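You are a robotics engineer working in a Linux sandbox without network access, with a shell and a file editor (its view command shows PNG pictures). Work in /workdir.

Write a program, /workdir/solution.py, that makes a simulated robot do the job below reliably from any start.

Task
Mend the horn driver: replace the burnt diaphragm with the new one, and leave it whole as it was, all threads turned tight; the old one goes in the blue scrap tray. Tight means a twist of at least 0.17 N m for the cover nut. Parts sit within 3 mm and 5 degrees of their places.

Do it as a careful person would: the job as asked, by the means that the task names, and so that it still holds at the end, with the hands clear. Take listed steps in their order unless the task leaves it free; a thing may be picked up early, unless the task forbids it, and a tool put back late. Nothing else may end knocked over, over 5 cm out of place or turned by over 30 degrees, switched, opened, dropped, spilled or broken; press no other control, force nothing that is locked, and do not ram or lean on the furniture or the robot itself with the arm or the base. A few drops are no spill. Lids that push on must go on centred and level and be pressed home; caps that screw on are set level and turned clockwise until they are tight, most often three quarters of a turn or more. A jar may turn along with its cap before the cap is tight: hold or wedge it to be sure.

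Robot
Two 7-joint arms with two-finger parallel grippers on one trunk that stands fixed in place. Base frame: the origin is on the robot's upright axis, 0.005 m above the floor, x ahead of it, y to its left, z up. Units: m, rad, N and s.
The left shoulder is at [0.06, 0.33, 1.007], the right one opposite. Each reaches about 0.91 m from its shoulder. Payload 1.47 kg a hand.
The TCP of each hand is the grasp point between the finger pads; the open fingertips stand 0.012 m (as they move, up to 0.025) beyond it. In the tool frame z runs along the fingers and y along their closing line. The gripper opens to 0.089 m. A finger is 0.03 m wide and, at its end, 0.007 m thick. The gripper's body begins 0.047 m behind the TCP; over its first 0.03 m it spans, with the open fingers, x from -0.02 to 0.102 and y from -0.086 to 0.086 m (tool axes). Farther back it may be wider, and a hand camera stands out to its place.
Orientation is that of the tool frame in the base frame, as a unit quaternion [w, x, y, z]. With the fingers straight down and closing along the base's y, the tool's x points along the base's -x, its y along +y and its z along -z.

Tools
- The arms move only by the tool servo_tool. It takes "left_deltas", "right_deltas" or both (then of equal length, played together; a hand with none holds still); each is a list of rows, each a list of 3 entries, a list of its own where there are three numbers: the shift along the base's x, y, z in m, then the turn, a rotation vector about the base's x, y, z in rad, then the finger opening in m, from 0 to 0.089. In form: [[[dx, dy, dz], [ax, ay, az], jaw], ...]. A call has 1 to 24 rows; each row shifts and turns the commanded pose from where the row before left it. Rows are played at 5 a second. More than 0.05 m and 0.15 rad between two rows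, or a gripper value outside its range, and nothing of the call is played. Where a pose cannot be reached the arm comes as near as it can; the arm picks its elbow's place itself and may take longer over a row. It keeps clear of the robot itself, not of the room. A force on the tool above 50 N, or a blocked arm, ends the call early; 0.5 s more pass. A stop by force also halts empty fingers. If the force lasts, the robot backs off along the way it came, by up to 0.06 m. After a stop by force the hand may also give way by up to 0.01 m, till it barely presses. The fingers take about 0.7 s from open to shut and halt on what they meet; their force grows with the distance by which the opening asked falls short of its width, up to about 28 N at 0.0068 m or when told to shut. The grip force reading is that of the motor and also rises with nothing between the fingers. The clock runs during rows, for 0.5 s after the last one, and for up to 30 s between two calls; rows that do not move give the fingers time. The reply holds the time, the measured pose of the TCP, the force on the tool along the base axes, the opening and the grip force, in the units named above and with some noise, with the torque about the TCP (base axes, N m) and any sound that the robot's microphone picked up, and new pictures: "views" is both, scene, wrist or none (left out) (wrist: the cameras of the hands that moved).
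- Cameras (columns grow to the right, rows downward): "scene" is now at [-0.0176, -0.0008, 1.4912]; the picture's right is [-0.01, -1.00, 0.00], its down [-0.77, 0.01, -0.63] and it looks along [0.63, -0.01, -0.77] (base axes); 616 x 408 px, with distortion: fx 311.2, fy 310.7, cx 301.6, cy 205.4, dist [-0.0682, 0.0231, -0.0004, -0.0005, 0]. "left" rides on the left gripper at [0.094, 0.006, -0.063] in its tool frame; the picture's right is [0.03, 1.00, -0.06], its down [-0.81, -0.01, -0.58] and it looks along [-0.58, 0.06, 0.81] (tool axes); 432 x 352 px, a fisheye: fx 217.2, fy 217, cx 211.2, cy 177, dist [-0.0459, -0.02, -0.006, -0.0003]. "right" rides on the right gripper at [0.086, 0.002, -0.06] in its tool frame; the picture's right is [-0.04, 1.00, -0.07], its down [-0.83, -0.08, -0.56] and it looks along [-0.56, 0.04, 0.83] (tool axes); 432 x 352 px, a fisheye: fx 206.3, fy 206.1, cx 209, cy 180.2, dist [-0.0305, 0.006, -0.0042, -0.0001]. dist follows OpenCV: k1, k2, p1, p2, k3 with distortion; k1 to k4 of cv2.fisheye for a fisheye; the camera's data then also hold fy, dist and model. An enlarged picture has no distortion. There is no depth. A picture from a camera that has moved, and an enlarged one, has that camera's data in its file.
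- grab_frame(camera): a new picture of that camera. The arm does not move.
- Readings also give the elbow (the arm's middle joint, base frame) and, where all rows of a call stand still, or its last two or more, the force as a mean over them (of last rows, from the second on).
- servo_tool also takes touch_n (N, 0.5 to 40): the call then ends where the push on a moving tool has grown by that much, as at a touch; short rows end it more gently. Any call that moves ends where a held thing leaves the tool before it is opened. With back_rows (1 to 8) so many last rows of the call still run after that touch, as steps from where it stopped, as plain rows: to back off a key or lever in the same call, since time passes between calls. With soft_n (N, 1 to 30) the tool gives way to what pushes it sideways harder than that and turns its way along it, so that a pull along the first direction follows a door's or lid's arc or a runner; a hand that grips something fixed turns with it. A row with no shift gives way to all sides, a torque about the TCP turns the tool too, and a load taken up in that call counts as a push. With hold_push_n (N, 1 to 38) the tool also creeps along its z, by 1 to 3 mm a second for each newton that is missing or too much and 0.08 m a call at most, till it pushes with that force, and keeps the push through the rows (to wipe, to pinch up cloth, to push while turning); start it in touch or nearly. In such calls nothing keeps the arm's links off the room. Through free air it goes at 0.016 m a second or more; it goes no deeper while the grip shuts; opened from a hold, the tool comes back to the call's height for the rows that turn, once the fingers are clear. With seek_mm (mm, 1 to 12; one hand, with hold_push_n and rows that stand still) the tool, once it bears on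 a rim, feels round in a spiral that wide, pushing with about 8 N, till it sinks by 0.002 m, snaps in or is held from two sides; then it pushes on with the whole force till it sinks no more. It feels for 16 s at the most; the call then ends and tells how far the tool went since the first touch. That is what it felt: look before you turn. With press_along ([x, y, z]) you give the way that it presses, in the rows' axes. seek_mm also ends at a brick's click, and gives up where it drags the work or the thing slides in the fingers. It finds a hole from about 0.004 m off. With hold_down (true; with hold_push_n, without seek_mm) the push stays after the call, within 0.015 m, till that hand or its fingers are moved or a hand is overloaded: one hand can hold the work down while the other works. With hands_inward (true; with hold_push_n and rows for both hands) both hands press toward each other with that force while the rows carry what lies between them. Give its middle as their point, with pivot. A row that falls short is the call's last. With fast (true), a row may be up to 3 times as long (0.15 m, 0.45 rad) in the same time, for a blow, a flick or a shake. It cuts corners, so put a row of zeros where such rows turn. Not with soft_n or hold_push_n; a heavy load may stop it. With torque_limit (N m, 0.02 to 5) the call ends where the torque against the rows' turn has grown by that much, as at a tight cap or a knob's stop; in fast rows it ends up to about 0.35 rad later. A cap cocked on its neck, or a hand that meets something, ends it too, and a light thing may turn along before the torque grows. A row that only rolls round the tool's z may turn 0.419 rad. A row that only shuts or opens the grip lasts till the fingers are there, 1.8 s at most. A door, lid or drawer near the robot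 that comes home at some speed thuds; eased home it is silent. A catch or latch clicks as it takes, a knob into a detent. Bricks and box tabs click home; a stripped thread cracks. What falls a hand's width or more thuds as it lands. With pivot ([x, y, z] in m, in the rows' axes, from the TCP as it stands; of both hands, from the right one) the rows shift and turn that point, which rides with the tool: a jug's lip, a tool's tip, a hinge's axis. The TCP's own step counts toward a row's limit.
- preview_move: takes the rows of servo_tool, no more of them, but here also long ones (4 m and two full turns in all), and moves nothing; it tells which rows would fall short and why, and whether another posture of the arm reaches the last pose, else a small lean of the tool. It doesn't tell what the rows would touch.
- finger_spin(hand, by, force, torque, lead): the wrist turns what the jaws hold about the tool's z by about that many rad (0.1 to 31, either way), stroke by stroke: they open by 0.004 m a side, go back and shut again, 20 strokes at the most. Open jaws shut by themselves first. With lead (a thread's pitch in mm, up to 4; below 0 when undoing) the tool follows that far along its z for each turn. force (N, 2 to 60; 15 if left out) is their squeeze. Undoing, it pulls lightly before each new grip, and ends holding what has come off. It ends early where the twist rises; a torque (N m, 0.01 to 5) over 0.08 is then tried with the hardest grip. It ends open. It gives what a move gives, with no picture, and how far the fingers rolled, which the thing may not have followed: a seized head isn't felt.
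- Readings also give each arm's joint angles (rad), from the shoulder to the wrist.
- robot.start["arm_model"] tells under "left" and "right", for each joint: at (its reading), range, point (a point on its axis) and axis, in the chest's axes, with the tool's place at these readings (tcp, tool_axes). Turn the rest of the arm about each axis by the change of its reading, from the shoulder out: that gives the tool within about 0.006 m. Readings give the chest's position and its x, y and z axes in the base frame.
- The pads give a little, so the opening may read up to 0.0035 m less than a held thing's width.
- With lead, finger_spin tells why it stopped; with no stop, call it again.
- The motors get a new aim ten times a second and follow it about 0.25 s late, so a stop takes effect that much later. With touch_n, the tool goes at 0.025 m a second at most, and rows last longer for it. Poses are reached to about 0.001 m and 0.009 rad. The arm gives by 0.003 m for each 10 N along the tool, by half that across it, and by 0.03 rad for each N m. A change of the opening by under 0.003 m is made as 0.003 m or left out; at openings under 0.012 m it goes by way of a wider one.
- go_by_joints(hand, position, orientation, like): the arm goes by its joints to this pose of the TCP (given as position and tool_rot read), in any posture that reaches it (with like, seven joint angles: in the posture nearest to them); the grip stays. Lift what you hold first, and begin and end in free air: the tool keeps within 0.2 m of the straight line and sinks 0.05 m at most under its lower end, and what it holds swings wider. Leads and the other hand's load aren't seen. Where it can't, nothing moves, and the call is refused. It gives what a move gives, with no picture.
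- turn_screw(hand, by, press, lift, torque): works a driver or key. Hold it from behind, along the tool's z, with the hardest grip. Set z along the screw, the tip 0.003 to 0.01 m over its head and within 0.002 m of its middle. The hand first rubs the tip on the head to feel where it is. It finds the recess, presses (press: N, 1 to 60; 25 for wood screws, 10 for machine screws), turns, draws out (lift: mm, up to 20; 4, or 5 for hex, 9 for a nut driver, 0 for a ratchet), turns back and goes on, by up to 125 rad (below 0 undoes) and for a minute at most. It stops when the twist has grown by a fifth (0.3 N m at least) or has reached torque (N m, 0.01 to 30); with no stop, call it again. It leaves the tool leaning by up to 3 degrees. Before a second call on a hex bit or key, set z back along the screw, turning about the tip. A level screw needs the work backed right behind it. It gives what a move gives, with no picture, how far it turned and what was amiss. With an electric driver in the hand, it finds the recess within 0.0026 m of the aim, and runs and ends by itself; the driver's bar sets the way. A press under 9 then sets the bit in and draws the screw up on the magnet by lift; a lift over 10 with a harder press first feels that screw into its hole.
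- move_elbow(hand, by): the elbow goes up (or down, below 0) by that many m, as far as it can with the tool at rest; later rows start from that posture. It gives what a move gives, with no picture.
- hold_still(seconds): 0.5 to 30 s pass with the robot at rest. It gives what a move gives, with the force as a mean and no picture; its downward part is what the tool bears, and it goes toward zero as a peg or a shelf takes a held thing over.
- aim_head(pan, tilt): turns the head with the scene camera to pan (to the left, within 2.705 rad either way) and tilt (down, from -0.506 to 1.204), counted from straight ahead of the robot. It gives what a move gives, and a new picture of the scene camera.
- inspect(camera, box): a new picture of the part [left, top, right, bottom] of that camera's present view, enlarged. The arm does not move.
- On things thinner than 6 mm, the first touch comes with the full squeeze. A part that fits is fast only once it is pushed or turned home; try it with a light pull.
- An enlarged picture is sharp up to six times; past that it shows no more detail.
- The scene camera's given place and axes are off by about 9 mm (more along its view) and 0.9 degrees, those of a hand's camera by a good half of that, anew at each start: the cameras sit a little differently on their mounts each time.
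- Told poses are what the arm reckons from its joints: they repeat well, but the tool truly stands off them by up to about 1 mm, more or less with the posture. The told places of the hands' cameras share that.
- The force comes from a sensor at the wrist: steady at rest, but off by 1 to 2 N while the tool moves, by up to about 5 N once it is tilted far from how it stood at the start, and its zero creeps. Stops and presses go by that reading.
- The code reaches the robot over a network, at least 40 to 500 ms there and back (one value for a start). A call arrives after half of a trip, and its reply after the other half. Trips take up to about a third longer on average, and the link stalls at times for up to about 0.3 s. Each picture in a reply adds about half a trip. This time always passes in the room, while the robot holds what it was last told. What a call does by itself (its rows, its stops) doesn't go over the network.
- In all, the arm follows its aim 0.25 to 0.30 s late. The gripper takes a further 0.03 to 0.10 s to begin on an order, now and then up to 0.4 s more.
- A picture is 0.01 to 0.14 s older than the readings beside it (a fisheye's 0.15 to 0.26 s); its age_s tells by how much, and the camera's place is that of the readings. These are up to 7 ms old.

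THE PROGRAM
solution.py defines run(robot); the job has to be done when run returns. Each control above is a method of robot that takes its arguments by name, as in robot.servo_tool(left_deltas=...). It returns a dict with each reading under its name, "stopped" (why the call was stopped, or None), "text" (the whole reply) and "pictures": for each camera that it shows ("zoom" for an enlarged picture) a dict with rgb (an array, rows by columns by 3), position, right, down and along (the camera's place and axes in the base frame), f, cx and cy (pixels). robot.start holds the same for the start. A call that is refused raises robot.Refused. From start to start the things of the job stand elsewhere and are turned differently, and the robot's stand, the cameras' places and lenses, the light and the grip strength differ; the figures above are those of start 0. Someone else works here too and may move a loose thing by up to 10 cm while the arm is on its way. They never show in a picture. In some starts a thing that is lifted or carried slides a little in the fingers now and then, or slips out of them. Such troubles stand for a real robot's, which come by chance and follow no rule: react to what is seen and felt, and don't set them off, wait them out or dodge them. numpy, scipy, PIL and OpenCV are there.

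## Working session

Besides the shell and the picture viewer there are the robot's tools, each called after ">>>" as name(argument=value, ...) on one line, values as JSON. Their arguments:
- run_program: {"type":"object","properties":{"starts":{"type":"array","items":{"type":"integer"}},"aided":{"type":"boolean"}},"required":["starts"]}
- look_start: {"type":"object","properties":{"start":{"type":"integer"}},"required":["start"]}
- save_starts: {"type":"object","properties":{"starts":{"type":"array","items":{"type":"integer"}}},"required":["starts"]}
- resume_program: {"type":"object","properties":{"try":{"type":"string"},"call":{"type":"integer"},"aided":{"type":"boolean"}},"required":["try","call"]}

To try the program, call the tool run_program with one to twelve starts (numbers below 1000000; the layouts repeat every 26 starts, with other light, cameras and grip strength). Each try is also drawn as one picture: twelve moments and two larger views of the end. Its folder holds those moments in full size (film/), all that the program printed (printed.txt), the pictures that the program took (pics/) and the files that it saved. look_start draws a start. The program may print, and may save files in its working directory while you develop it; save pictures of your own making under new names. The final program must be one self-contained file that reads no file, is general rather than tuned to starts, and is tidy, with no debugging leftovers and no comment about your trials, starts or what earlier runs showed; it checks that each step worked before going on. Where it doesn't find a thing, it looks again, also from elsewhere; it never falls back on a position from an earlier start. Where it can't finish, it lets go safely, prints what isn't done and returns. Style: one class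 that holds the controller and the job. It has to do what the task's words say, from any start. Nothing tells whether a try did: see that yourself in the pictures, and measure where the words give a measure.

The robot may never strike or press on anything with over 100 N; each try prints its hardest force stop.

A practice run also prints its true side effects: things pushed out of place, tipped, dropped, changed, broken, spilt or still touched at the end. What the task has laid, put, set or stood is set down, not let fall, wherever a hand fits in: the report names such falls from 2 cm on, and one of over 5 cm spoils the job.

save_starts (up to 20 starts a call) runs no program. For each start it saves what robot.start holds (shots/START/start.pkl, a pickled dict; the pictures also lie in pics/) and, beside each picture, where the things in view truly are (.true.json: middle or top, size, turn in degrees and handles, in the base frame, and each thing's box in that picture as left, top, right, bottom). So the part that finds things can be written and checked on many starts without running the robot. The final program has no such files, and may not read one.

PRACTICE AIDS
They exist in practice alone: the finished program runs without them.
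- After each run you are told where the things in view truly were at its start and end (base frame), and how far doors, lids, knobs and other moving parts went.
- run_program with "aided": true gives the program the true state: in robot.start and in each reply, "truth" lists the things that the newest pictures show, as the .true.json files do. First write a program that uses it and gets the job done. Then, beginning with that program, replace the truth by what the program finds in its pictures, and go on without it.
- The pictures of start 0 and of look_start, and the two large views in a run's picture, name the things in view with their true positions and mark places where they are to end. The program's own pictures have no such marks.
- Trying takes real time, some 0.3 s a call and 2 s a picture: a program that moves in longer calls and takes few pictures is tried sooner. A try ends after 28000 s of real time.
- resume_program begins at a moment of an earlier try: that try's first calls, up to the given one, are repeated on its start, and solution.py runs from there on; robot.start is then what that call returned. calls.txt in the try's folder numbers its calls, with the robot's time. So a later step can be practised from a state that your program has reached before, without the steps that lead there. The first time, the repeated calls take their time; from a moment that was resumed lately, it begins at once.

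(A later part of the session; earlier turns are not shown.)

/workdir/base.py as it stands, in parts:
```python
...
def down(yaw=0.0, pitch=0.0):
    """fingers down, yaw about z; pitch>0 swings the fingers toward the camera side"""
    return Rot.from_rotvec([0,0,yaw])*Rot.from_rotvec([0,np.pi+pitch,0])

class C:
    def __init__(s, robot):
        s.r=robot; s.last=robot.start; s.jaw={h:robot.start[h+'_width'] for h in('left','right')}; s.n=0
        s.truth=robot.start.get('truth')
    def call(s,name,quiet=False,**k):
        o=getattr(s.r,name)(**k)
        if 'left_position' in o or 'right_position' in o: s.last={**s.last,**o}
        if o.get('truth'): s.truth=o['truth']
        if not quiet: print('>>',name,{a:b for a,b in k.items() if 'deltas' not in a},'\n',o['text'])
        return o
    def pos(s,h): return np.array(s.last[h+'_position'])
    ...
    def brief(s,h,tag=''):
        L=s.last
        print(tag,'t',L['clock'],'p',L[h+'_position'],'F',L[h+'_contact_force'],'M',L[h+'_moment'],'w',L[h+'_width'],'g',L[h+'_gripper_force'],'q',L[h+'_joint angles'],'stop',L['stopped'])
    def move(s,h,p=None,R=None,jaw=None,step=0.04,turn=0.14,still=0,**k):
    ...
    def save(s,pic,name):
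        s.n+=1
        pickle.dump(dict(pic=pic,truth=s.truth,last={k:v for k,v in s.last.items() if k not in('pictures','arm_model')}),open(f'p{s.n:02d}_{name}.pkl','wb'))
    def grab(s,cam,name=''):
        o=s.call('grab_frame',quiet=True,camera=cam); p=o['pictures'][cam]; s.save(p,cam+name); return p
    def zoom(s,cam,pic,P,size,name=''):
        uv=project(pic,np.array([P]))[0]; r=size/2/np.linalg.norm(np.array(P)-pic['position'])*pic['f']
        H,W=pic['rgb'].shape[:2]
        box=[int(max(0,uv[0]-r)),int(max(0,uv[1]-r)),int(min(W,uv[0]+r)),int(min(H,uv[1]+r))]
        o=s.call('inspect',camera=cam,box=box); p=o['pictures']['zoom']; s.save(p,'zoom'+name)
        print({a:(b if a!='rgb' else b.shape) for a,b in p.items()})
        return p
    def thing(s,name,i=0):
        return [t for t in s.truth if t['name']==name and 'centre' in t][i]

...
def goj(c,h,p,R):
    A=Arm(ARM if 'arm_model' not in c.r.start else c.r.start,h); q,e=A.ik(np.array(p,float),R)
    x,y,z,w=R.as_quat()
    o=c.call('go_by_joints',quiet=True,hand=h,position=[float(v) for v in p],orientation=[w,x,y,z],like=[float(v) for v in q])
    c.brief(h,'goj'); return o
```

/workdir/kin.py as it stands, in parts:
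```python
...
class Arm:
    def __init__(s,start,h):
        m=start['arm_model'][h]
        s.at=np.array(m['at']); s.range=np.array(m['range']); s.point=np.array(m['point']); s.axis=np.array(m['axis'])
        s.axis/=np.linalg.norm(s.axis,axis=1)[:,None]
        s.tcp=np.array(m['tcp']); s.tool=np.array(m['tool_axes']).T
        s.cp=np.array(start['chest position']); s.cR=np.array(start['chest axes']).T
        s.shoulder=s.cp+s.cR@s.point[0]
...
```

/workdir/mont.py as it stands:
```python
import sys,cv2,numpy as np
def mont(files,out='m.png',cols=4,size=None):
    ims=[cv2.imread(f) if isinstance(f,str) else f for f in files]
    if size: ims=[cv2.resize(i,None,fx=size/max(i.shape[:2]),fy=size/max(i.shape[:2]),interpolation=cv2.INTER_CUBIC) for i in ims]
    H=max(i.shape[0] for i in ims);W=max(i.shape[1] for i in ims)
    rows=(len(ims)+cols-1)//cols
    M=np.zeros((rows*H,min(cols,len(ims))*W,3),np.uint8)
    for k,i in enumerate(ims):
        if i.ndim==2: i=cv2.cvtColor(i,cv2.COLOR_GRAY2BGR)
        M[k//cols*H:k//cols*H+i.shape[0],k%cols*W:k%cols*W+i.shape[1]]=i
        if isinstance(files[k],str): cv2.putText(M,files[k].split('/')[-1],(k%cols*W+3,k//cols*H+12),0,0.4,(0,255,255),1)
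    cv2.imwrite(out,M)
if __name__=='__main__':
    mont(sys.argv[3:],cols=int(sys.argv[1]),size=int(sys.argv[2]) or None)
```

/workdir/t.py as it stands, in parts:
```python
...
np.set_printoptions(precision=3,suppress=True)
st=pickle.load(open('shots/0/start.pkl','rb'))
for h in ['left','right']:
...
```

```bash
cd /workdir; cat > show.sh <<'E'
grep -v -E "^\{|^right_|^chest|^head pan|_elbow|f, cx and" $1/printed.txt | cut -c1-${2:-420}
E
bash show.sh runs/004_start0;  python3 mont.py 4 0 runs/004_start0/pics/0[1-9]*.png
```

```text
move [ 0.38 -0.35  1.1 ] t 2.0 p [0.3795, -0.3498, 1.1002] F [0.1, 0.0, -0.2] M [0.01, 0.01, 0.0] w 0.0889 g 0.0 q [0.553, -0.599, -0.429, 2.14, -0.232, 1.557, -2.943] stop None
goj t 4.2 p [0.5797, 0.3796, 0.9802] F [0.1, 0.1, -0.1] M [-0.02, 0.01, 0.0] w 0.0889 g 0.0 q [-0.108, 0.168, 0.014, 1.798, -0.002, 1.178, 1.48] stop None
move [0.58 0.38 0.79] t 6.5 p [0.5805, 0.3804, 0.7902] F [-0.1, -0.1, 0.1] M [0.02, -0.01, 0.0] w 0.0889 g 0.0 q [-0.099, 0.426, 0.003, 2.028, 0.0, 0.684, 1.475] stop None
move [0.58 0.38 0.76] t 9.9 p [0.5806, 0.3806, 0.7673] F [0.1, -0.1, 0.4] M [0.01, 0.02, 0.0] w 0.0889 g 0.3 q [-0.098, 0.476, 0.002, 2.03, 0.0, 0.635, 1.466] stop stopped in row 14 (left hand): the force on the tool changed by as much as was asked; the commanded pose now lies on the row's line, as far along as the tool got
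clock: 9.9
left_position: [0.5806, 0.3806, 0.7673]
left_tool_rot: [0.001, 0.71, 0.705, 0.0]
left_contact_force: [0.1, -0.1, 0.4]
left_moment: [0.01, 0.02, 0.0]
left_width: 0.0889
left_gripper_force: 0.3
left_joint angles: [-0.098, 0.476, 0.002, 2.03, 0.0, 0.635, 1.466]
left joints allow a turn about the tool's z of: [5.236, -2.269]
stopped in row 14 (left hand): the force on the tool changed by as much as was asked; the commanded pose now lies on the row's line, as far along as the tool got
move [0.58 0.38 0.79] t 11.4 p [0.5799, 0.3794, 0.7904] F [-0.1, -0.1, 0.0] M [0.02, -0.01, -0.01] w 0.07 g 0.2 q [-0.094, 0.424, -0.002, 2.03, 0.003, 0.686, 1.475] stop None
move [0.58 0.38 0.76] t 14.2 p [0.5806, 0.3798, 0.7738] F [0.1, -0.1, 0.3] M [0.01, 0.0, 0.0] w 0.07 g 0.1 q [-0.086, 0.461, -0.009, 2.03, -0.005, 0.651, 1.484] stop stopped in row 11 (left hand): the force on the tool changed by as much as was asked; the commanded pose now lies on the row's line, as far along as the tool got
clock: 14.2
left_position: [0.5806, 0.3798, 0.7738]
left_tool_rot: [-0.002, 0.706, 0.708, 0.002]
left_contact_force: [0.1, -0.1, 0.3]
left_moment: [0.01, 0.0, 0.0]
left_width: 0.07
left_gripper_force: 0.1
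left_joint angles: [-0.086, 0.461, -0.009, 2.03, -0.005, 0.651, 1.484]
left joints allow a turn about the tool's z of: [5.236, -2.269]
stopped in row 11 (left hand): the force on the tool changed by as much as was asked; the commanded pose now lies on the row's line, as far along as the tool got
move [0.58 0.38 0.79] t 15.7 p [0.5799, 0.38, 0.7897] F [0.0, 0.1, 0.1] M [-0.01, 0.0, 0.0] w 0.0522 g 0.0 q [-0.091, 0.428, -0.005, 2.026, 0.005, 0.691, 1.471] stop None
move [0.58 0.38 0.76] t 17.9 p [0.5793, 0.3798, 0.7775] F [-0.1, 0.0, 0.1] M [0.01, -0.04, 0.0] w 0.0522 g 0.1 q [-0.089, 0.452, -0.007, 2.032, 0.007, 0.661, 1.471] stop stopped in row 8 (left hand): the force on the tool changed by as much as was asked; the commanded pose now lies on the row's line, as far along as the tool got
clock: 17.9
left_position: [0.5793, 0.3798, 0.7775]
left_tool_rot: [0.0, 0.706, 0.708, -0.001]
left_contact_force: [-0.1, 0.0, 0.1]
left_moment: [0.01, -0.04, 0.0]
left_width: 0.0522
left_gripper_force: 0.1
left_joint angles: [-0.089, 0.452, -0.007, 2.032, 0.007, 0.661, 1.471]
left joints allow a turn about the tool's z of: [5.236, -2.269]
stopped in row 8 (left hand): the force on the tool changed by as much as was asked; the commanded pose now lies on the row's line, as far along as the tool got
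move [0.58 0.38 0.79] t 19.5 p [0.5803, 0.38, 0.7904] F [0.0, 0.0, 0.0] M [0.0, 0.0, -0.01] w 0.0329 g 0.1 q [-0.091, 0.428, -0.007, 2.025, 0.005, 0.691, 1.463] stop None
move [0.58 0.38 0.76] t 21.5 p [0.5802, 0.3797, 0.7796] F [0.0, -0.1, 0.2] M [0.03, 0.0, 0.0] w 0.0329 g 0.1 q [-0.084, 0.449, -0.01, 2.028, 0.002, 0.667, 1.473] stop stopped in row 7 (left hand): the force on the tool changed by as much as was asked; the commanded pose now lies on the row's line, as far along as the tool got
clock: 21.5
left_position: [0.5802, 0.3797, 0.7796]
left_tool_rot: [-0.002, 0.708, 0.706, 0.001]
left_contact_force: [0.0, -0.1, 0.2]
left_moment: [0.03, 0.0, 0.0]
left_width: 0.0329
left_gripper_force: 0.1
left_joint angles: [-0.084, 0.449, -0.01, 2.028, 0.002, 0.667, 1.473]
left joints allow a turn about the tool's z of: [5.236, -2.269]
stopped in row 7 (left hand): the force on the tool changed by as much as was asked; the commanded pose now lies on the row's line, as far along as the tool got
move [0.58 0.38 0.79] t 23.0 p [0.5798, 0.3806, 0.7897] F [0.1, 0.0, 0.0] M [-0.01, 0.02, -0.01] w 0.0206 g 0.1 q [-0.084, 0.426, -0.012, 2.028, 0.002, 0.689, 1.471] stop None
move [0.58 0.38 0.76] t 24.9 p [0.5794, 0.3804, 0.7803] F [0.1, 0.0, 0.4] M [0.0, 0.01, 0.01] w 0.0206 g 0.0 q [-0.089, 0.447, -0.01, 2.028, 0.014, 0.668, 1.468] stop stopped in row 7 (left hand): the force on the tool changed by as much as was asked; the commanded pose now lies on the row's line, as far along as the tool got
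clock: 24.9
left_position: [0.5794, 0.3804, 0.7803]
left_tool_rot: [0.001, 0.705, 0.709, -0.002]
left_contact_force: [0.1, 0.0, 0.4]
left_moment: [0.0, 0.01, 0.01]
left_width: 0.0206
left_gripper_force: 0.0
left_joint angles: [-0.089, 0.447, -0.01, 2.028, 0.014, 0.668, 1.468]
left joints allow a turn about the tool's z of: [5.236, -2.269]
stopped in row 7 (left hand): the force on the tool changed by as much as was asked; the commanded pose now lies on the row's line, as far along as the tool got
move [0.58 0.38 0.79] t 26.5 p [0.5807, 0.3804, 0.7903] F [-0.1, 0.0, 0.0] M [0.01, -0.03, 0.0] w 0.0 g 22.5 q [-0.082, 0.426, -0.014, 2.03, 0.005, 0.682, 1.47] stop None
move [0.58 0.38 0.76] t 28.5 p [0.5806, 0.3806, 0.7794] F [0.1, 0.0, 0.2] M [0.0, -0.01, 0.0] w 0.0 g 22.9 q [-0.082, 0.449, -0.014, 2.032, 0.007, 0.658, 1.468] stop stopped in row 7 (left hand): the force on the tool changed by as much as was asked; the commanded pose now lies on the row's line, as far along as the tool got
clock: 28.5
left_position: [0.5806, 0.3806, 0.7794]
left_tool_rot: [0.0, 0.708, 0.706, 0.002]
left_contact_force: [0.1, 0.0, 0.2]
left_moment: [0.0, -0.01, 0.0]
left_width: 0.0
left_gripper_force: 22.9
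left_joint angles: [-0.082, 0.449, -0.014, 2.032, 0.007, 0.658, 1.468]
left joints allow a turn about the tool's z of: [5.236, -2.269]
stopped in row 7 (left hand): the force on the tool changed by as much as was asked; the commanded pose now lies on the row's line, as far along as the tool got
move [0.58 0.38 0.9 ] t 30.1 p [0.58, 0.3801, 0.9004] F [0.0, -0.2, 0.3] M [0.03, -0.01, 0.0] w 0.0347 g 0.0 q [-0.075, 0.241, -0.024, 1.937, 0.014, 0.963, 1.463] stop None
move [0.553 0.208 0.889] t 31.6 p [0.5529, 0.2076, 0.8886] F [-0.1, 0.3, -0.3] M [-0.04, 0.0, 0.01] w 0.0347 g 0.0 q [0.157, 0.215, 0.094, 2.011, -0.033, 0.92, 1.838] stop None
move [0.553 0.208 0.849] t 32.6 p [0.5528, 0.208, 0.8491] F [0.0, -0.2, -0.1] M [0.03, 0.01, 0.0] w 0.0347 g 0.0 q [0.155, 0.276, 0.091, 2.054, -0.028, 0.815, 1.84] stop None
move [0.553 0.208 0.849] t 33.3 p [0.5528, 0.208, 0.8492] F [0.0, -0.2, 0.0] M [0.03, 0.01, 0.0] w 0.0347 g 0.1 q [0.155, 0.274, 0.091, 2.054, -0.028, 0.813, 1.831] stop None
move [0.5528 0.208  0.8492] t 35.2 p [0.5531, 0.208, 0.8492] F [-0.1, -0.1, 0.2] M [0.01, -0.03, -0.01] w 0.0206 g 18.2 q [0.155, 0.274, 0.091, 2.054, -0.03, 0.813, 1.831] stop None
>> inspect {'camera': 'left', 'box': [127, 164, 248, 286]} 
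>> inspect {'camera': 'scene', 'box': [199, 171, 251, 223]} 
>> finger_spin {'hand': 'left', 'by': -6.0, 'lead': -1.0, 'torque': 0.6} 
 clock: 66.1
left_position: [0.5528, 0.208, 0.85]
left_tool_rot: [0.002, 0.801, 0.599, -0.002]
left_contact_force: [0.1, 0.0, -0.1]
left_mean force: [0.08, -0.02, -0.11]
left_moment: [0.0, 0.02, 0.0]
left_width: 0.0315
left_gripper_force: 0.1
left_joint angles: [0.208, 0.272, 0.035, 2.054, -0.007, 0.815, 1.531]
fingers rolled: -6.004
strokes: 3
[{'name': 'cover nut', 'centre': [0.639, 0.182, 0.829], 'size': [0.021, 0.021, 0.016], 'yaw': -137.0, 'tilt': 0, 'foot_top_z': [0.82, 0.837]}, {'name': 'cover nut', 'centre': [0.619, 0.269, 0.829], 'size': [0.021, 0.021, 0.016], 'yaw': -137.0, 'tilt': 0, 'foot_top_z': [0.82, 0.837]}, {'name': 'cover nut', 'centre': [0.553, 0.208, 0.83], 'size': [0.021, 0.021, 0.016], 'yaw': -49.0, 'tilt': 0, 'foot_top_z': [0.822, 0.8
>> inspect {'camera': 'left', 'box': [127, 163, 248, 284]} 
[{'name': 'cover nut', 'centre': [0.639, 0.182, 0.829], 'size': [0.021, 0.021, 0.016], 'yaw': -137.0, 'tilt': 0, 'foot_top_z': [0.82, 0.837]}, {'name': 'cover nut', 'centre': [0.619, 0.269, 0.829], 'size': [0.021, 0.021, 0.016], 'yaw': -137.0, 'tilt': 0, 'foot_top_z': [0.82, 0.837]}, {'name': 'cover nut', 'centre': [0.553, 0.208, 0.83], 'size': [0.021, 0.021, 0.016], 'yaw': -49.0, 'tilt': 0, 'foot_top_z': [0.822, 0.8
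>> finger_spin {'hand': 'left', 'by': -25.0, 'lead': -1.0} 
 clock: 137.3
left_position: [0.5531, 0.2073, 0.8523]
left_tool_rot: [0.003, 0.312, 0.95, 0.004]
left_contact_force: [0.0, 0.2, -0.2]
left_mean force: [0.15, 0.07, -0.23]
left_moment: [-0.02, 0.0, 0.0]
left_width: 0.0315
left_gripper_force: 0.0
left_joint angles: [0.436, 0.271, -0.199, 2.058, 0.065, 0.813, 2.705]
fingers rolled: -16.93
strokes: 6
>> inspect {'camera': 'left', 'box': [128, 160, 248, 280]} 
[{'name': 'cover nut', 'centre': [0.639, 0.182, 0.829], 'size': [0.021, 0.021, 0.016], 'yaw': -137.0, 'tilt': 0, 'foot_top_z': [0.82, 0.837]}, {'name': 'cover nut', 'centre': [0.619, 0.269, 0.829], 'size': [0.021, 0.021, 0.016], 'yaw': -137.0, 'tilt': 0, 'foot_top_z': [0.82, 0.837]}, {'name': 'cover nut', 'centre': [0.553, 0.208, 0.832], 'size': [0.021, 0.021, 0.016], 'yaw': -149.0, 'tilt': 0, 'foot_top_z': [0.824, 0
```

View /workdir/m.png

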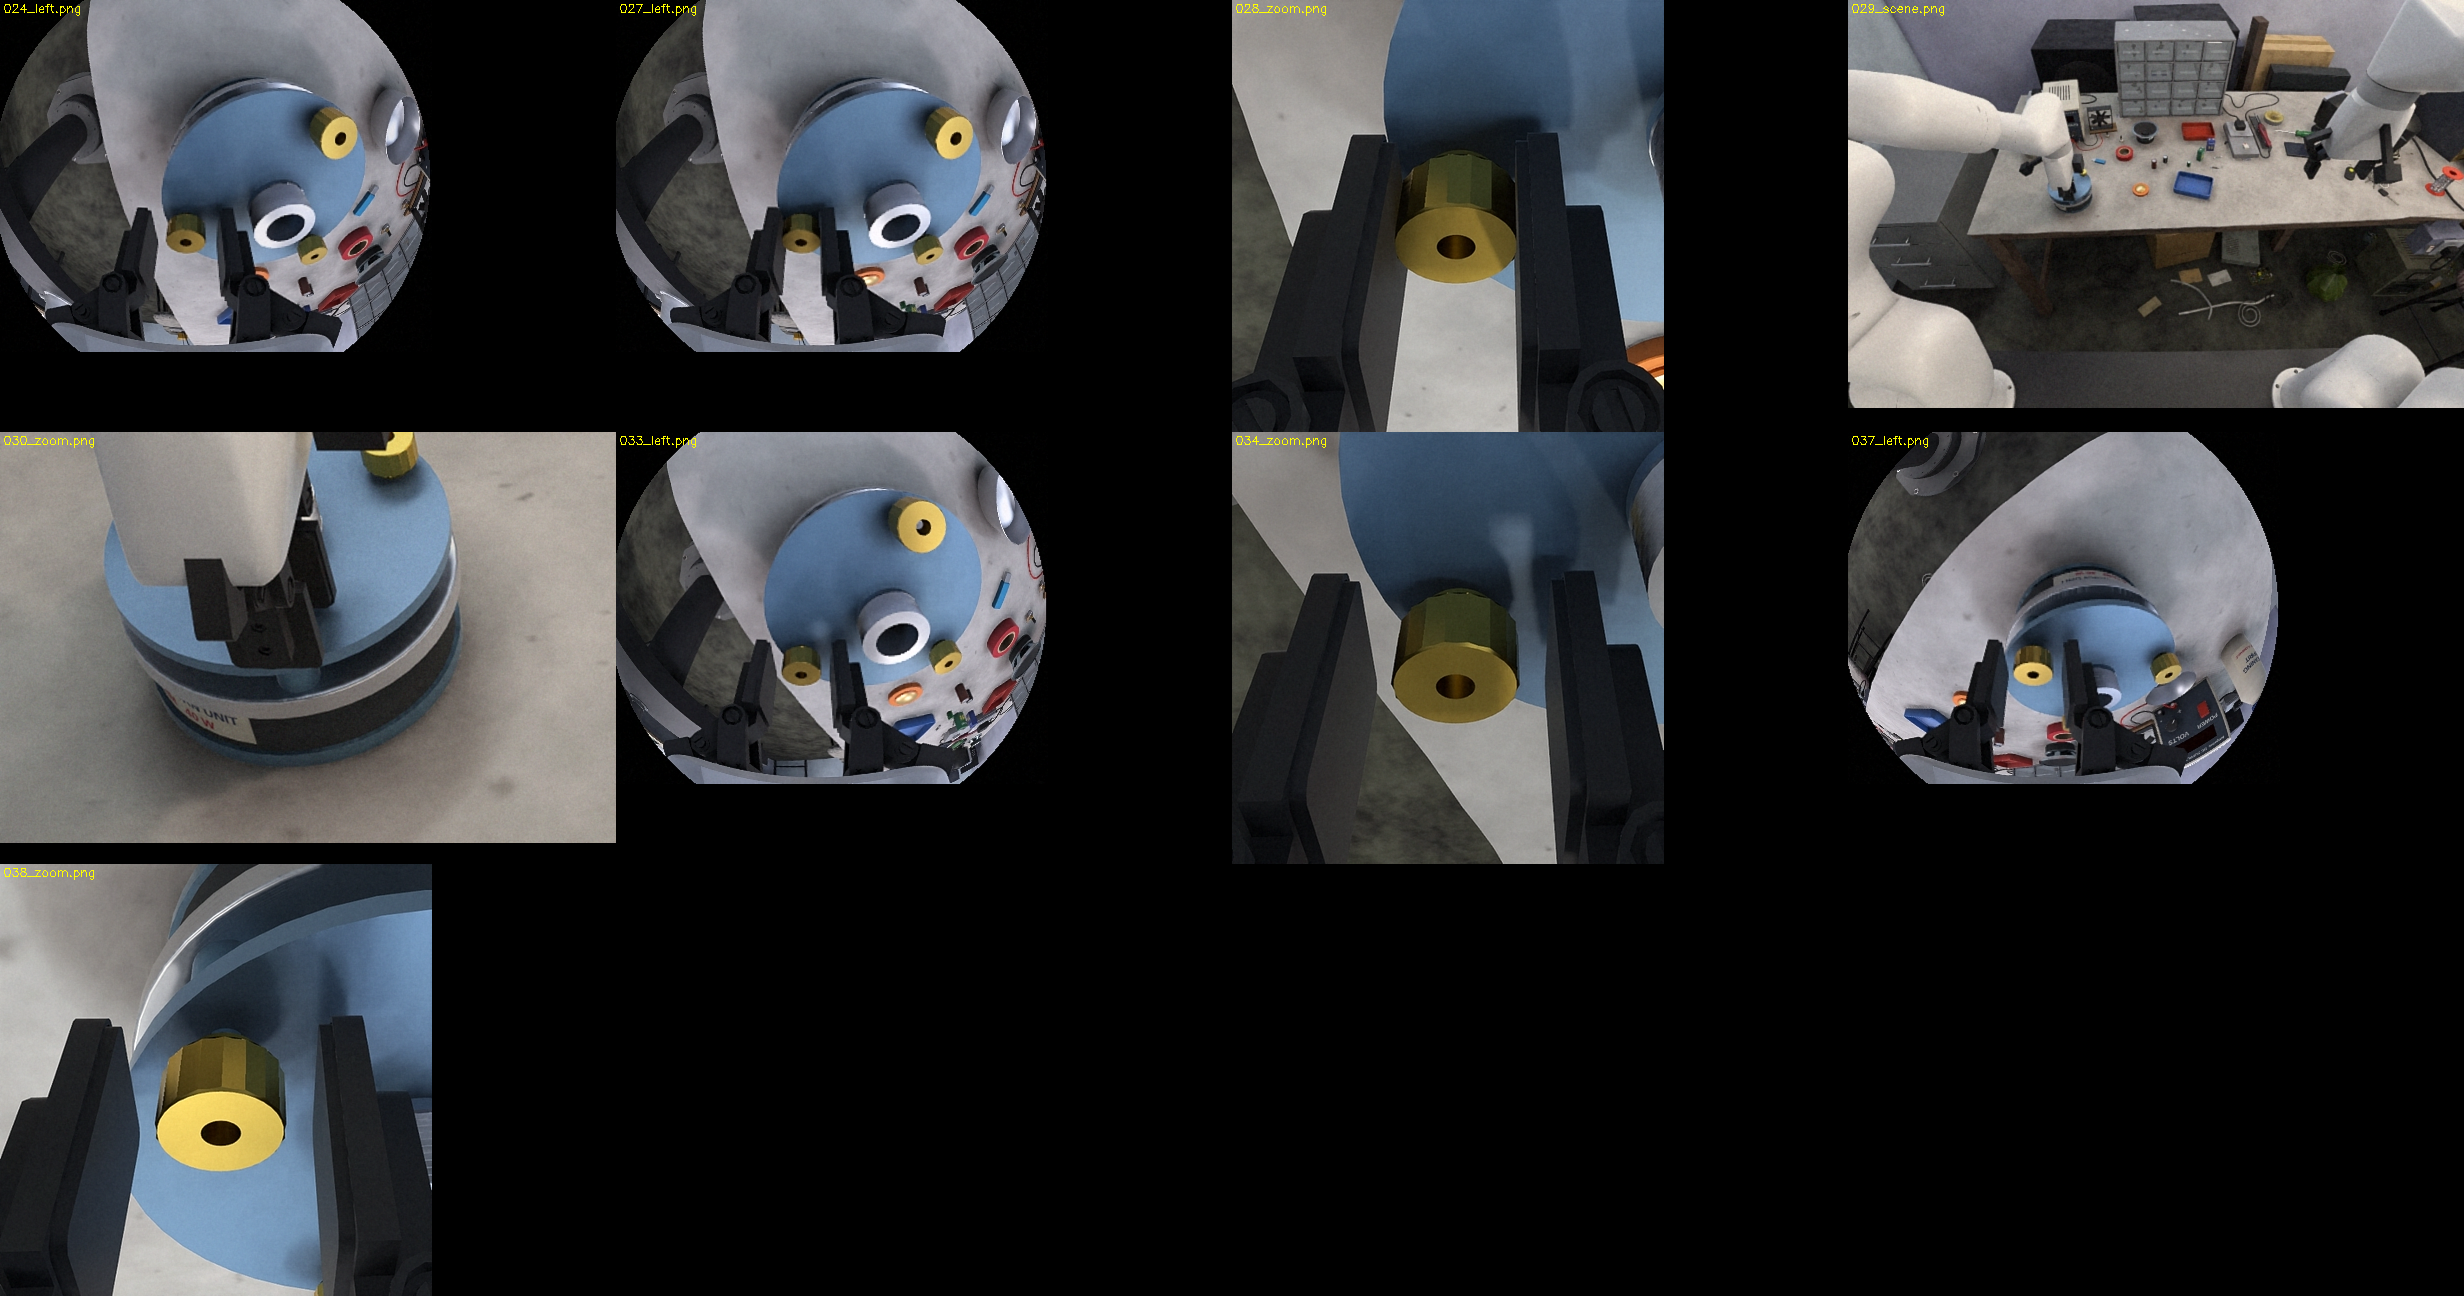

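```bash
cd /workdir; python3 - <<'E'
import pickle
d=pickle.load(open('shots/0/start.pkl','rb'))
open('armdata.py','w').write('ARM='+repr({k:d[k] for k in ['arm_model','chest position','chest axes']})+'\n')
E
cat armdata.py kin.py base.py > solution.py; cat >> solution.py <<'E'
def run(robot):
    c=C(robot); h='left'
    print(robot.start.keys())
    c.call('hold_still',seconds=0.5)
    c.jaw[h]=c.last['left_width']
    n=np.array([0.553,0.208,0.832])
    for i in range(4):
        o=c.call('finger_spin',hand=h,by=-8.0,lead=-1.0)
        print({k:v for k,v in o.items() if not k.startswith(('left_','right_','truth','text'))})
        p=c.grab(h); c.zoom(h,p,n,0.07)
        print([t for t in c.truth if 'nut' in t['name']][-1:])
        if c.last['left_width']<0.025: break
    c.jaw[h]=0.017
    c.move(h,c.pos(h)+[0,0,0.02])
    p=c.grab(h); c.zoom(h,p,n,0.07)
    print([t for t in c.truth if 'nut' in t['name']][-1:])
E
sed -i "s/s.jaw={h:robot.start\[h+'_width'\]/s.jaw={h:robot.start.get(h+'_width',0.089)/" solution.py base.py
```

```text
(no output)
```

>>> resume_program(try="runs/004_start0", call=28, aided=true)

```text
start 0: the program ran to its end; ended at 237 s after 13 calls; force stops 0; side effects: hd nut2 is still touched; picture: runs/005_start0/film.png
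truly, at the start (base frame, m): horn driver magnet middle [0.604, 0.22, 0.794], turned -137.0 degrees; new diaphragm middle [0.635, 0.013, 0.762], turned -174.0 degrees; throat cover middle [0.603, 0.22, 0.827], turned -137.0 degrees; cover nut middle [0.639, 0.182, 0.829], turned -137.0 degrees; cover nut middle [0.619, 0.269, 0.829], turned -137.0 degrees; cover nut middle [0.553, 0.208, 0.829], turned -34.0 degrees; blue scrap tray top [0.648, -0.153, 0.759], turned -106.0 degrees; spirit bottle cap middle [0.812, 0.396, 0.885], turned -111.0 degrees; cleaning spirit bottle middle [0.812, 0.396, 0.822], turned -111.0 degrees; steel dish middle [0.753, 0.267, 0.771], turned -36.0 degrees; blue scrap tray middle [0.648, -0.153, 0.767], turned -106.0 degrees
truly, at the end (base frame, m): horn driver magnet middle [0.603, 0.22, 0.794], turned -137.0 degrees; new diaphragm middle [0.635, 0.013, 0.762], turned -174.0 degrees; throat cover middle [0.603, 0.22, 0.827], turned -137.0 degrees; cover nut middle [0.639, 0.182, 0.829], turned -137.0 degrees; cover nut middle [0.618, 0.269, 0.829], turned -137.0 degrees; cover nut middle [0.552, 0.208, 0.86], turned -151.0 degrees; blue scrap tray top [0.648, -0.153, 0.759], turned -106.0 degrees; steel dish middle [0.753, 0.267, 0.771], turned -36.0 degrees; blue memory stick middle [0.767, 0.157, 0.759], turned -18.0 degrees; insulating tape middle [0.798, 0.071, 0.764], turned 113.0 degrees; supply volts knob middle [0.855, 0.246, 0.808], turned to -135.0 degrees (shut -135.0, open 135.0); spirit bottle cap middle [0.812, 0.396, 0.885], turned -111.0 degrees; brown capacitor middle [0.739, -0.031, 0.772], turned -43.0 degrees; supply power switch middle [0.853, 0.306, 0.811], turned to -11.0 degrees (shut -11.0, open 11.0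); red fan lead middle [0.856, 0.192, 0.758]; cleaning spirit bottle middle [0.812, 0.396, 0.822], turned -111.0 degrees
truly, parts that move: supply power switch turns from -11 (shut) to 11 (open) degrees: -11 at the start, -11 to -11 on the way, -11 at the end; supply volts knob turns from -135 (shut) to 135 (open) degrees: -135 at the start, -135 to -135 on the way, -135 at the end
er nut', 'centre': [0.553, 0.208, 0.835], 'size': [0.021, 0.021, 0.016], 'yaw': 48.0, 'tilt': 0, 'foot_top_z': [0.827, 0.843]}]
>> finger_spin {'hand': 'left', 'by': -8.0, 'lead': -1.0} 
 clock: 236.2
left_position: [0.5516, 0.2071, 0.8598]
left_tool_rot: [0.005, 0.334, 0.943, 0.01]
left_contact_force: [0.1, -0.1, -0.4]
left_moment: [0.04, 0.03, 0.0]
left_width: 0.0192
left_gripper_force: 28.0
left_joint angles: [0.459, 0.253, -0.216, 2.059, 0.047, 0.826, 2.676]
left_elbow: [0.175, 0.2862, 1.2779]
right_position: [0.3798, -0.3492, 1.1004]
right_tool_rot: [0.0, 0.002, 1.0, 0.001]
right_contact_force: [0.1, -1.0, -0.1]
right_moment: [0.14, 0.01, -0.03]
right_width: 0.0889
right_gripper_force: 0.0
right_joint angles: [0.555, -0.597, -0.426, 2.14, -0.234, 1.557, -2.941]
right_elbow: [-0.035, -0.4139, 1.276]
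chest position: [-0.0, -0.0001, 1.0071]
chest axes: [[1.0, 0.0, 0.0], [0.0, 1.0, 0.0], [0.0, 0.0, 1.0]]
head pan, tilt: [-0.01, 0.885]
fingers rolled: -2.793
strokes: 2
stopped: it has come off its thread and is still held
{'stopped': 'it has come off its thread and is still held', 'clock': 236.2, 'chest position': [-0.0, -0.0001, 1.0071], 'chest axes': [[1.0, 0.0, 0.0], [0.0, 1.0, 0.0], [0.0, 0.0, 1.0]], 'head pan, tilt': [-0.01, 0.885], 'fingers rolled': -2.793, 'strokes': 2, 'pictures': {}}
>> inspect {'camera': 'left', 'box': [131, 158, 247, 274]} 
 3.26 times; it has an f, cx and cy of its own
{'position': array([0.4819, 0.2695, 0.9224]), 'right': array([0.6037, 0.7934, 0.0773]), 'down': array([ 0.6183, -0.5272,  0.5829]), 'along': array([ 0.5033, -0.3042, -0.8088]), 'f': 707.7, 'cx': 302.9, 'cy': 65.7, 'age_s': 0.217, 'rgb': (432, 432, 3)}
[{'name': 'cover nut', 'centre': [0.553, 0.208, 0.84], 'size': [0.021, 0.021, 0.016], 'yaw': -151.0, 'tilt': 2, 'foot_top_z': [0.832, 0.849]}]
move [0.5516 0.2071 0.8798] t 237.1 p [0.5513, 0.2076, 0.8786] F [0.7, -0.1, -0.2] M [0.03, 0.1, 0.01] w 0.0192 g 17.6 q [0.461, 0.222, -0.22, 2.042, 0.037, 0.874, 2.683] stop None
>> inspect {'camera': 'left', 'box': [137, 143, 242, 248]} 
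 3.79 times; it has an f, cx and cy of its own
{'position': array([0.4816, 0.2698, 0.9417]), 'right': array([0.604 , 0.7932, 0.0774]), 'down': array([ 0.6181, -0.5275,  0.5829]), 'along': array([ 0.5031, -0.3042, -0.8089]), 'f': 822.6, 'cx': 308.5, 'cy': 136.4, 'age_s': 0.211, 'rgb': (432, 432, 3)}
[{'name': 'cover nut', 'centre': [0.552, 0.208, 0.86], 'size': [0.021, 0.021, 0.016], 'yaw': -151.0, 'tilt': 2, 'foot_top_z': [0.851, 0.868]}]
```

```bash
cd /workdir; bash show.sh runs/005_start0 | grep -E "finger|strokes|position|nut|clock";  python3 mont.py 4 0 runs/005_start0/pics/*zoom*.png $(ls runs/005_start0/pics/*left.png | tail -1)
```

```text
 clock: 138.4
left_position: [0.5531, 0.2073, 0.8523]
>> finger_spin {'hand': 'left', 'by': -8.0, 'lead': -1.0} 
 clock: 182.6
left_position: [0.5527, 0.2075, 0.8528]
fingers rolled: -7.994
strokes: 4
[{'name': 'cover nut', 'centre': [0.553, 0.208, 0.834], 'size': [0.021, 0.021, 0.016], 'yaw': -51.0, 'tilt': 0, 'foot_top_z': [0.825, 0.842]}]
>> finger_spin {'hand': 'left', 'by': -8.0, 'lead': -1.0} 
 clock: 227.6
left_position: [0.5529, 0.2071, 0.8539]
fingers rolled: -7.994
strokes: 4
[{'name': 'cover nut', 'centre': [0.553, 0.208, 0.835], 'size': [0.021, 0.021, 0.016], 'yaw': 48.0, 'tilt': 0, 'foot_top_z': [0.827, 0.843]}]
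>> finger_spin {'hand': 'left', 'by': -8.0, 'lead': -1.0} 
 clock: 236.2
left_position: [0.5516, 0.2071, 0.8598]
fingers rolled: -2.793
strokes: 2
[{'name': 'cover nut', 'centre': [0.553, 0.208, 0.84], 'size': [0.021, 0.021, 0.016], 'yaw': -151.0, 'tilt': 2, 'foot_top_z': [0.832, 0.849]}]
[{'name': 'cover nut', 'centre': [0.552, 0.208, 0.86], 'size': [0.021, 0.021, 0.016], 'yaw': -151.0, 'tilt': 2, 'foot_top_z': [0.851, 0.868]}]
```

View /workdir/m.png

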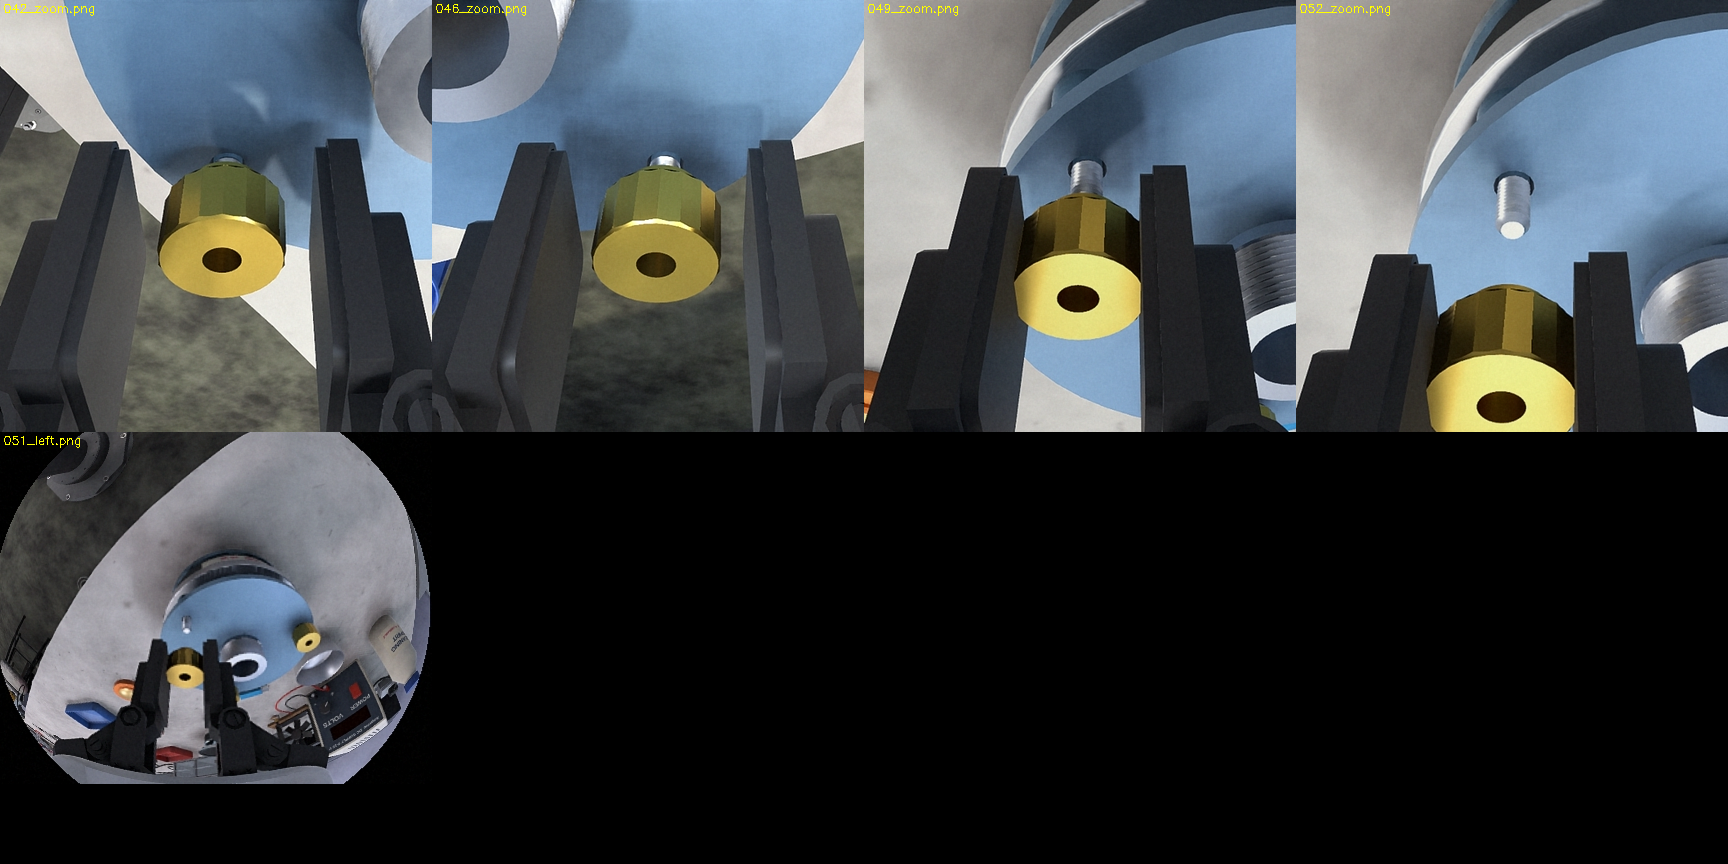

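```bash
cd /workdir; cat armdata.py kin.py base.py > solution.py; cat >> solution.py <<'E'
import time
def run(robot):
    c=C(robot); h='left'
    m=np.array(c.thing('throat cover')['centre'])
    nuts=[np.array(c.thing('cover nut',i)['centre']) for i in range(3)]
    c.move('right',[0.38,-0.35,1.1])
    R=down(-np.pi/2)
    goj(c,h,[0.62,0.3,0.98],R)
    c.move(h,[0.62,0.3,0.9],R,jaw=0.032)
    def rows(r,**k):
        o=c.call('servo_tool',quiet=True,left_deltas=r,**k); return o
    Z=[0,0,0]
    for ax in range(3):
        out=[]
        for sg in [1]*8+[-1]*8:
            d=[0,0,0]; d[ax]=sg*0.0003
            rows([[d,Z,0.032]]); out.append(np.round((c.pos(h)-[0.62,0.3,0.9])*1000,1).tolist())
        print(ax,out)
    for i in range(3):
        c.call('hold_still',quiet=True,seconds=1); c.brief(h)
    try:
        rows([[[0,0,0.0001],[0,0,0.41],0.032]]); print('shift+roll ok')
    except robot.Refused as e: print('refused',e)
    try:
        rows([[[0,0,0.0],[0,0,-0.41],0.032]]); print('roll ok')
    except robot.Refused as e: print('refused',e)
    try:
        rows([[[0,0,0.0],[0,0,-1.2],0.032]],fast=True); print('fast roll ok'); c.brief(h)
    except robot.Refused as e: print('refused',e)
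    n=nuts[0]
    a=np.arctan2(n[1]-0.33,n[0]-0.06)
    R=down(a+np.pi-2.3)
    c.move(h,n+[0,0,0.06],down(a+np.pi))
    c.move(h,n+[0,0,0.06],R)
    c.move(h,n+[0,0,0.02],R)
    for i in range(10):
        t0=time.time()
        j=0.0 if i==0 else 0.019
        rows([[Z,Z,j]]); c.brief(h,'shut')
        if i==0:
            for k in range(6):
                rows([[Z,[0,0,0.05],j]]); c.brief(h,'crack')
        rows([[Z,[0,0,0.418],j]]*11); c.brief(h,'turn')
        rows([[[0,0,0.002],Z,j]]); c.brief(h,'pull')
        if c.last['left_contact_force'][2]>-1.5 and i>5: break
        rows([[[0,0,-0.002+0.00073],Z,j],[Z,Z,0.03]]+[[Z,[0,0,-0.418],0.03]]*11+[[Z,[0,0,-0.3],0.03]]*(i==0)); c.brief(h,'back')
        print(time.time()-t0)
    c.jaw[h]=j
    c.move(h,c.pos(h)+[0,0,0.02])
    p=c.grab(h)
    print([t for t in c.truth if 'nut' in t['name'] or 'magn' in t['name']])
E
```

```text
(no output)
```

>>> run_program(starts=[0], aided=true)

```text
start 0: the program ran to its end; ended at 140 s after 107 calls; force stops 0; side effects: none; picture: runs/006_start0/film.png
truly, at the start (base frame, m): horn driver magnet middle [0.604, 0.22, 0.794], turned -137.0 degrees; new diaphragm middle [0.635, 0.013, 0.762], turned -174.0 degrees; throat cover middle [0.603, 0.22, 0.827], turned -137.0 degrees; cover nut middle [0.639, 0.182, 0.829], turned -137.0 degrees; cover nut middle [0.619, 0.269, 0.829], turned -137.0 degrees; cover nut middle [0.553, 0.208, 0.829], turned -34.0 degrees; blue scrap tray top [0.648, -0.153, 0.759], turned -106.0 degrees; spirit bottle cap middle [0.812, 0.396, 0.885], turned -111.0 degrees; cleaning spirit bottle middle [0.812, 0.396, 0.822], turned -111.0 degrees; steel dish middle [0.753, 0.267, 0.771], turned -36.0 degrees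; blue scrap tray middle [0.648, -0.153, 0.767], turned -106.0 degrees
truly, at the end (base frame, m): horn driver magnet middle [0.604, 0.22, 0.794], turned -137.0 degrees; new diaphragm middle [0.635, 0.013, 0.762], turned -174.0 degrees; throat cover middle [0.603, 0.22, 0.827], turned -137.0 degrees; cover nut middle [0.639, 0.182, 0.834], turned -88.0 degrees; cover nut middle [0.619, 0.269, 0.829], turned -137.0 degrees; cover nut middle [0.553, 0.208, 0.829], turned -34.0 degrees; blue scrap tray top [0.648, -0.153, 0.759], turned -106.0 degrees; blue memory stick middle [0.767, 0.157, 0.759], turned -18.0 degrees; steel dish middle [0.753, 0.267, 0.771], turned -36.0 degrees; insulating tape middle [0.798, 0.071, 0.764], turned 113.0 degrees; supply volts knob middle [0.855, 0.246, 0.808], turned to -135.0 degrees (shut -135.0, open 135.0); red fan lead middle [0.856, 0.192, 0.758]; brown capacitor middle [0.739, -0.031, 0.772], turned -43.0 degrees; supply power switch middle [0.853, 0.306, 0.811], turned to -11.0 degrees (shut -11.0, open 11.0); black fan lead middle [0.872, 0.191, 0.759]; spirit bottle cap middle [0.812, 0.396, 0.885], turned -111.0 degrees
truly, parts that move: supply power switch turns from -11 (shut) to 11 (open) degrees: -11 at the start, -11 to -11 on the way, -11 at the end; supply volts knob turns from -135 (shut) to 135 (open) degrees: -135 at the start, -135 to -135 on the way, -135 at the end
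 the held thing left the tool; the commanded pose is now the measured one
pull t 123.6 p [0.6384, 0.1817, 0.8551] F [0.3, 0.4, -2.3] M [0.0, 0.04, -0.02] w 0.0196 g 2.3 q [-0.63, 1.503, 1.749, 1.529, -1.503, 1.754, -0.021] stop None
back t 126.4 p [0.6364, 0.1811, 0.8553] F [0.2, -0.2, -0.1] M [0.03, 0.03, 0.0] w 0.0304 g 0.1 q [-0.625, 1.606, 1.847, 1.562, -1.62, 1.838, -3.063] stop None
12.883804321289062
shut t 127.3 p [0.6374, 0.1819, 0.8546] F [2.1, 1.1, 0.0] M [0.03, -0.01, -0.02] w 0.0199 g 3.7 q [-0.621, 1.602, 1.843, 1.559, -1.62, 1.838, -3.061] stop None
turn t 130.1 p [0.6368, 0.1805, 0.855] F [2.3, -2.6, -0.5] M [-0.04, 0.01, -0.03] w 0.0199 g 3.0 q [-0.6, 1.676, 1.918, 1.555, -1.684, 1.901, 1.538] stop None
pull t 130.9 p [0.6369, 0.1806, 0.855] F [2.3, -2.4, -1.8] M [-0.04, 0.01, -0.02] w 0.0199 g 3.4 q [-0.6, 1.674, 1.916, 1.553, -1.684, 1.902, 1.536] stop None
back t 134.2 p [0.6365, 0.1816, 0.8547] F [0.3, 0.1, -0.2] M [-0.01, 0.04, 0.0] w 0.0297 g 0.1 q [-0.618, 1.604, 1.847, 1.553, -1.618, 1.845, -3.065] stop None
13.40982437133789
shut t 135.2 p [0.6372, 0.1822, 0.8548] F [0.1, 2.5, 0.2] M [0.04, 0.01, -0.02] w 0.0203 g 18.2 q [-0.618, 1.602, 1.847, 1.552, -1.62, 1.845, -3.063] stop None
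turn t 138.0 p [0.6367, 0.1806, 0.8557] F [1.1, -2.3, -0.1] M [-0.04, 0.06, -0.01] w 0.0196 g 27.9 q [-0.602, 1.663, 1.908, 1.55, -1.669, 1.894, 1.339] stop stopped in row 11 (left hand): the held thing left the tool; the commanded pose is now the measured one
pull t 138.7 p [0.6367, 0.1809, 0.8578] F [0.2, 0.3, -0.2] M [0.01, 0.06, -0.01] w 0.0196 g 1.9 q [-0.6, 1.658, 1.909, 1.546, -1.665, 1.895, 1.34] stop stopped in row 1 (left hand): the held thing left the tool; the commanded pose is now the measured one
move [0.6367 0.1809 0.8778] t 139.5 p [0.6366, 0.1802, 0.8778] F [0.4, -0.3, -0.5] M [0.04, 0.04, 0.0] w 0.0189 g 0.1 q [-0.59, 1.62, 1.927, 1.525, -1.632, 1.913, 1.34] stop None
[{'name': 'horn driver magnet', 'centre': [0.604, 0.22, 0.794], 'size': [0.126, 0.126, 0.077], 'yaw': -137.0, 'tilt': 0, 'foot_top_z': [0.755, 0.832]}, {'name': 'cover nut', 'centre': [0.639, 0.182, 0.834], 'size': [0.021, 0.021, 0.016], 'yaw': -88.0, 'tilt': 0, 'foot_top_z': [0.826, 0.843]}, {'name': 'cover nut', 'centre': [0.619, 0.269, 0.829], 'size': [0.021, 0.021, 0.016], 'yaw': -137.0, 'tilt': 0, 'foot_top_z': [0.82, 0.837]}, {'name': 'cover nut', 'centre': [0.553, 0.208, 0.829], 'size': [0.021, 0.021, 0.016], 'yaw': -34.0, 'tilt': 0, 'foot_top_z': [0.821, 0.837]}]
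```

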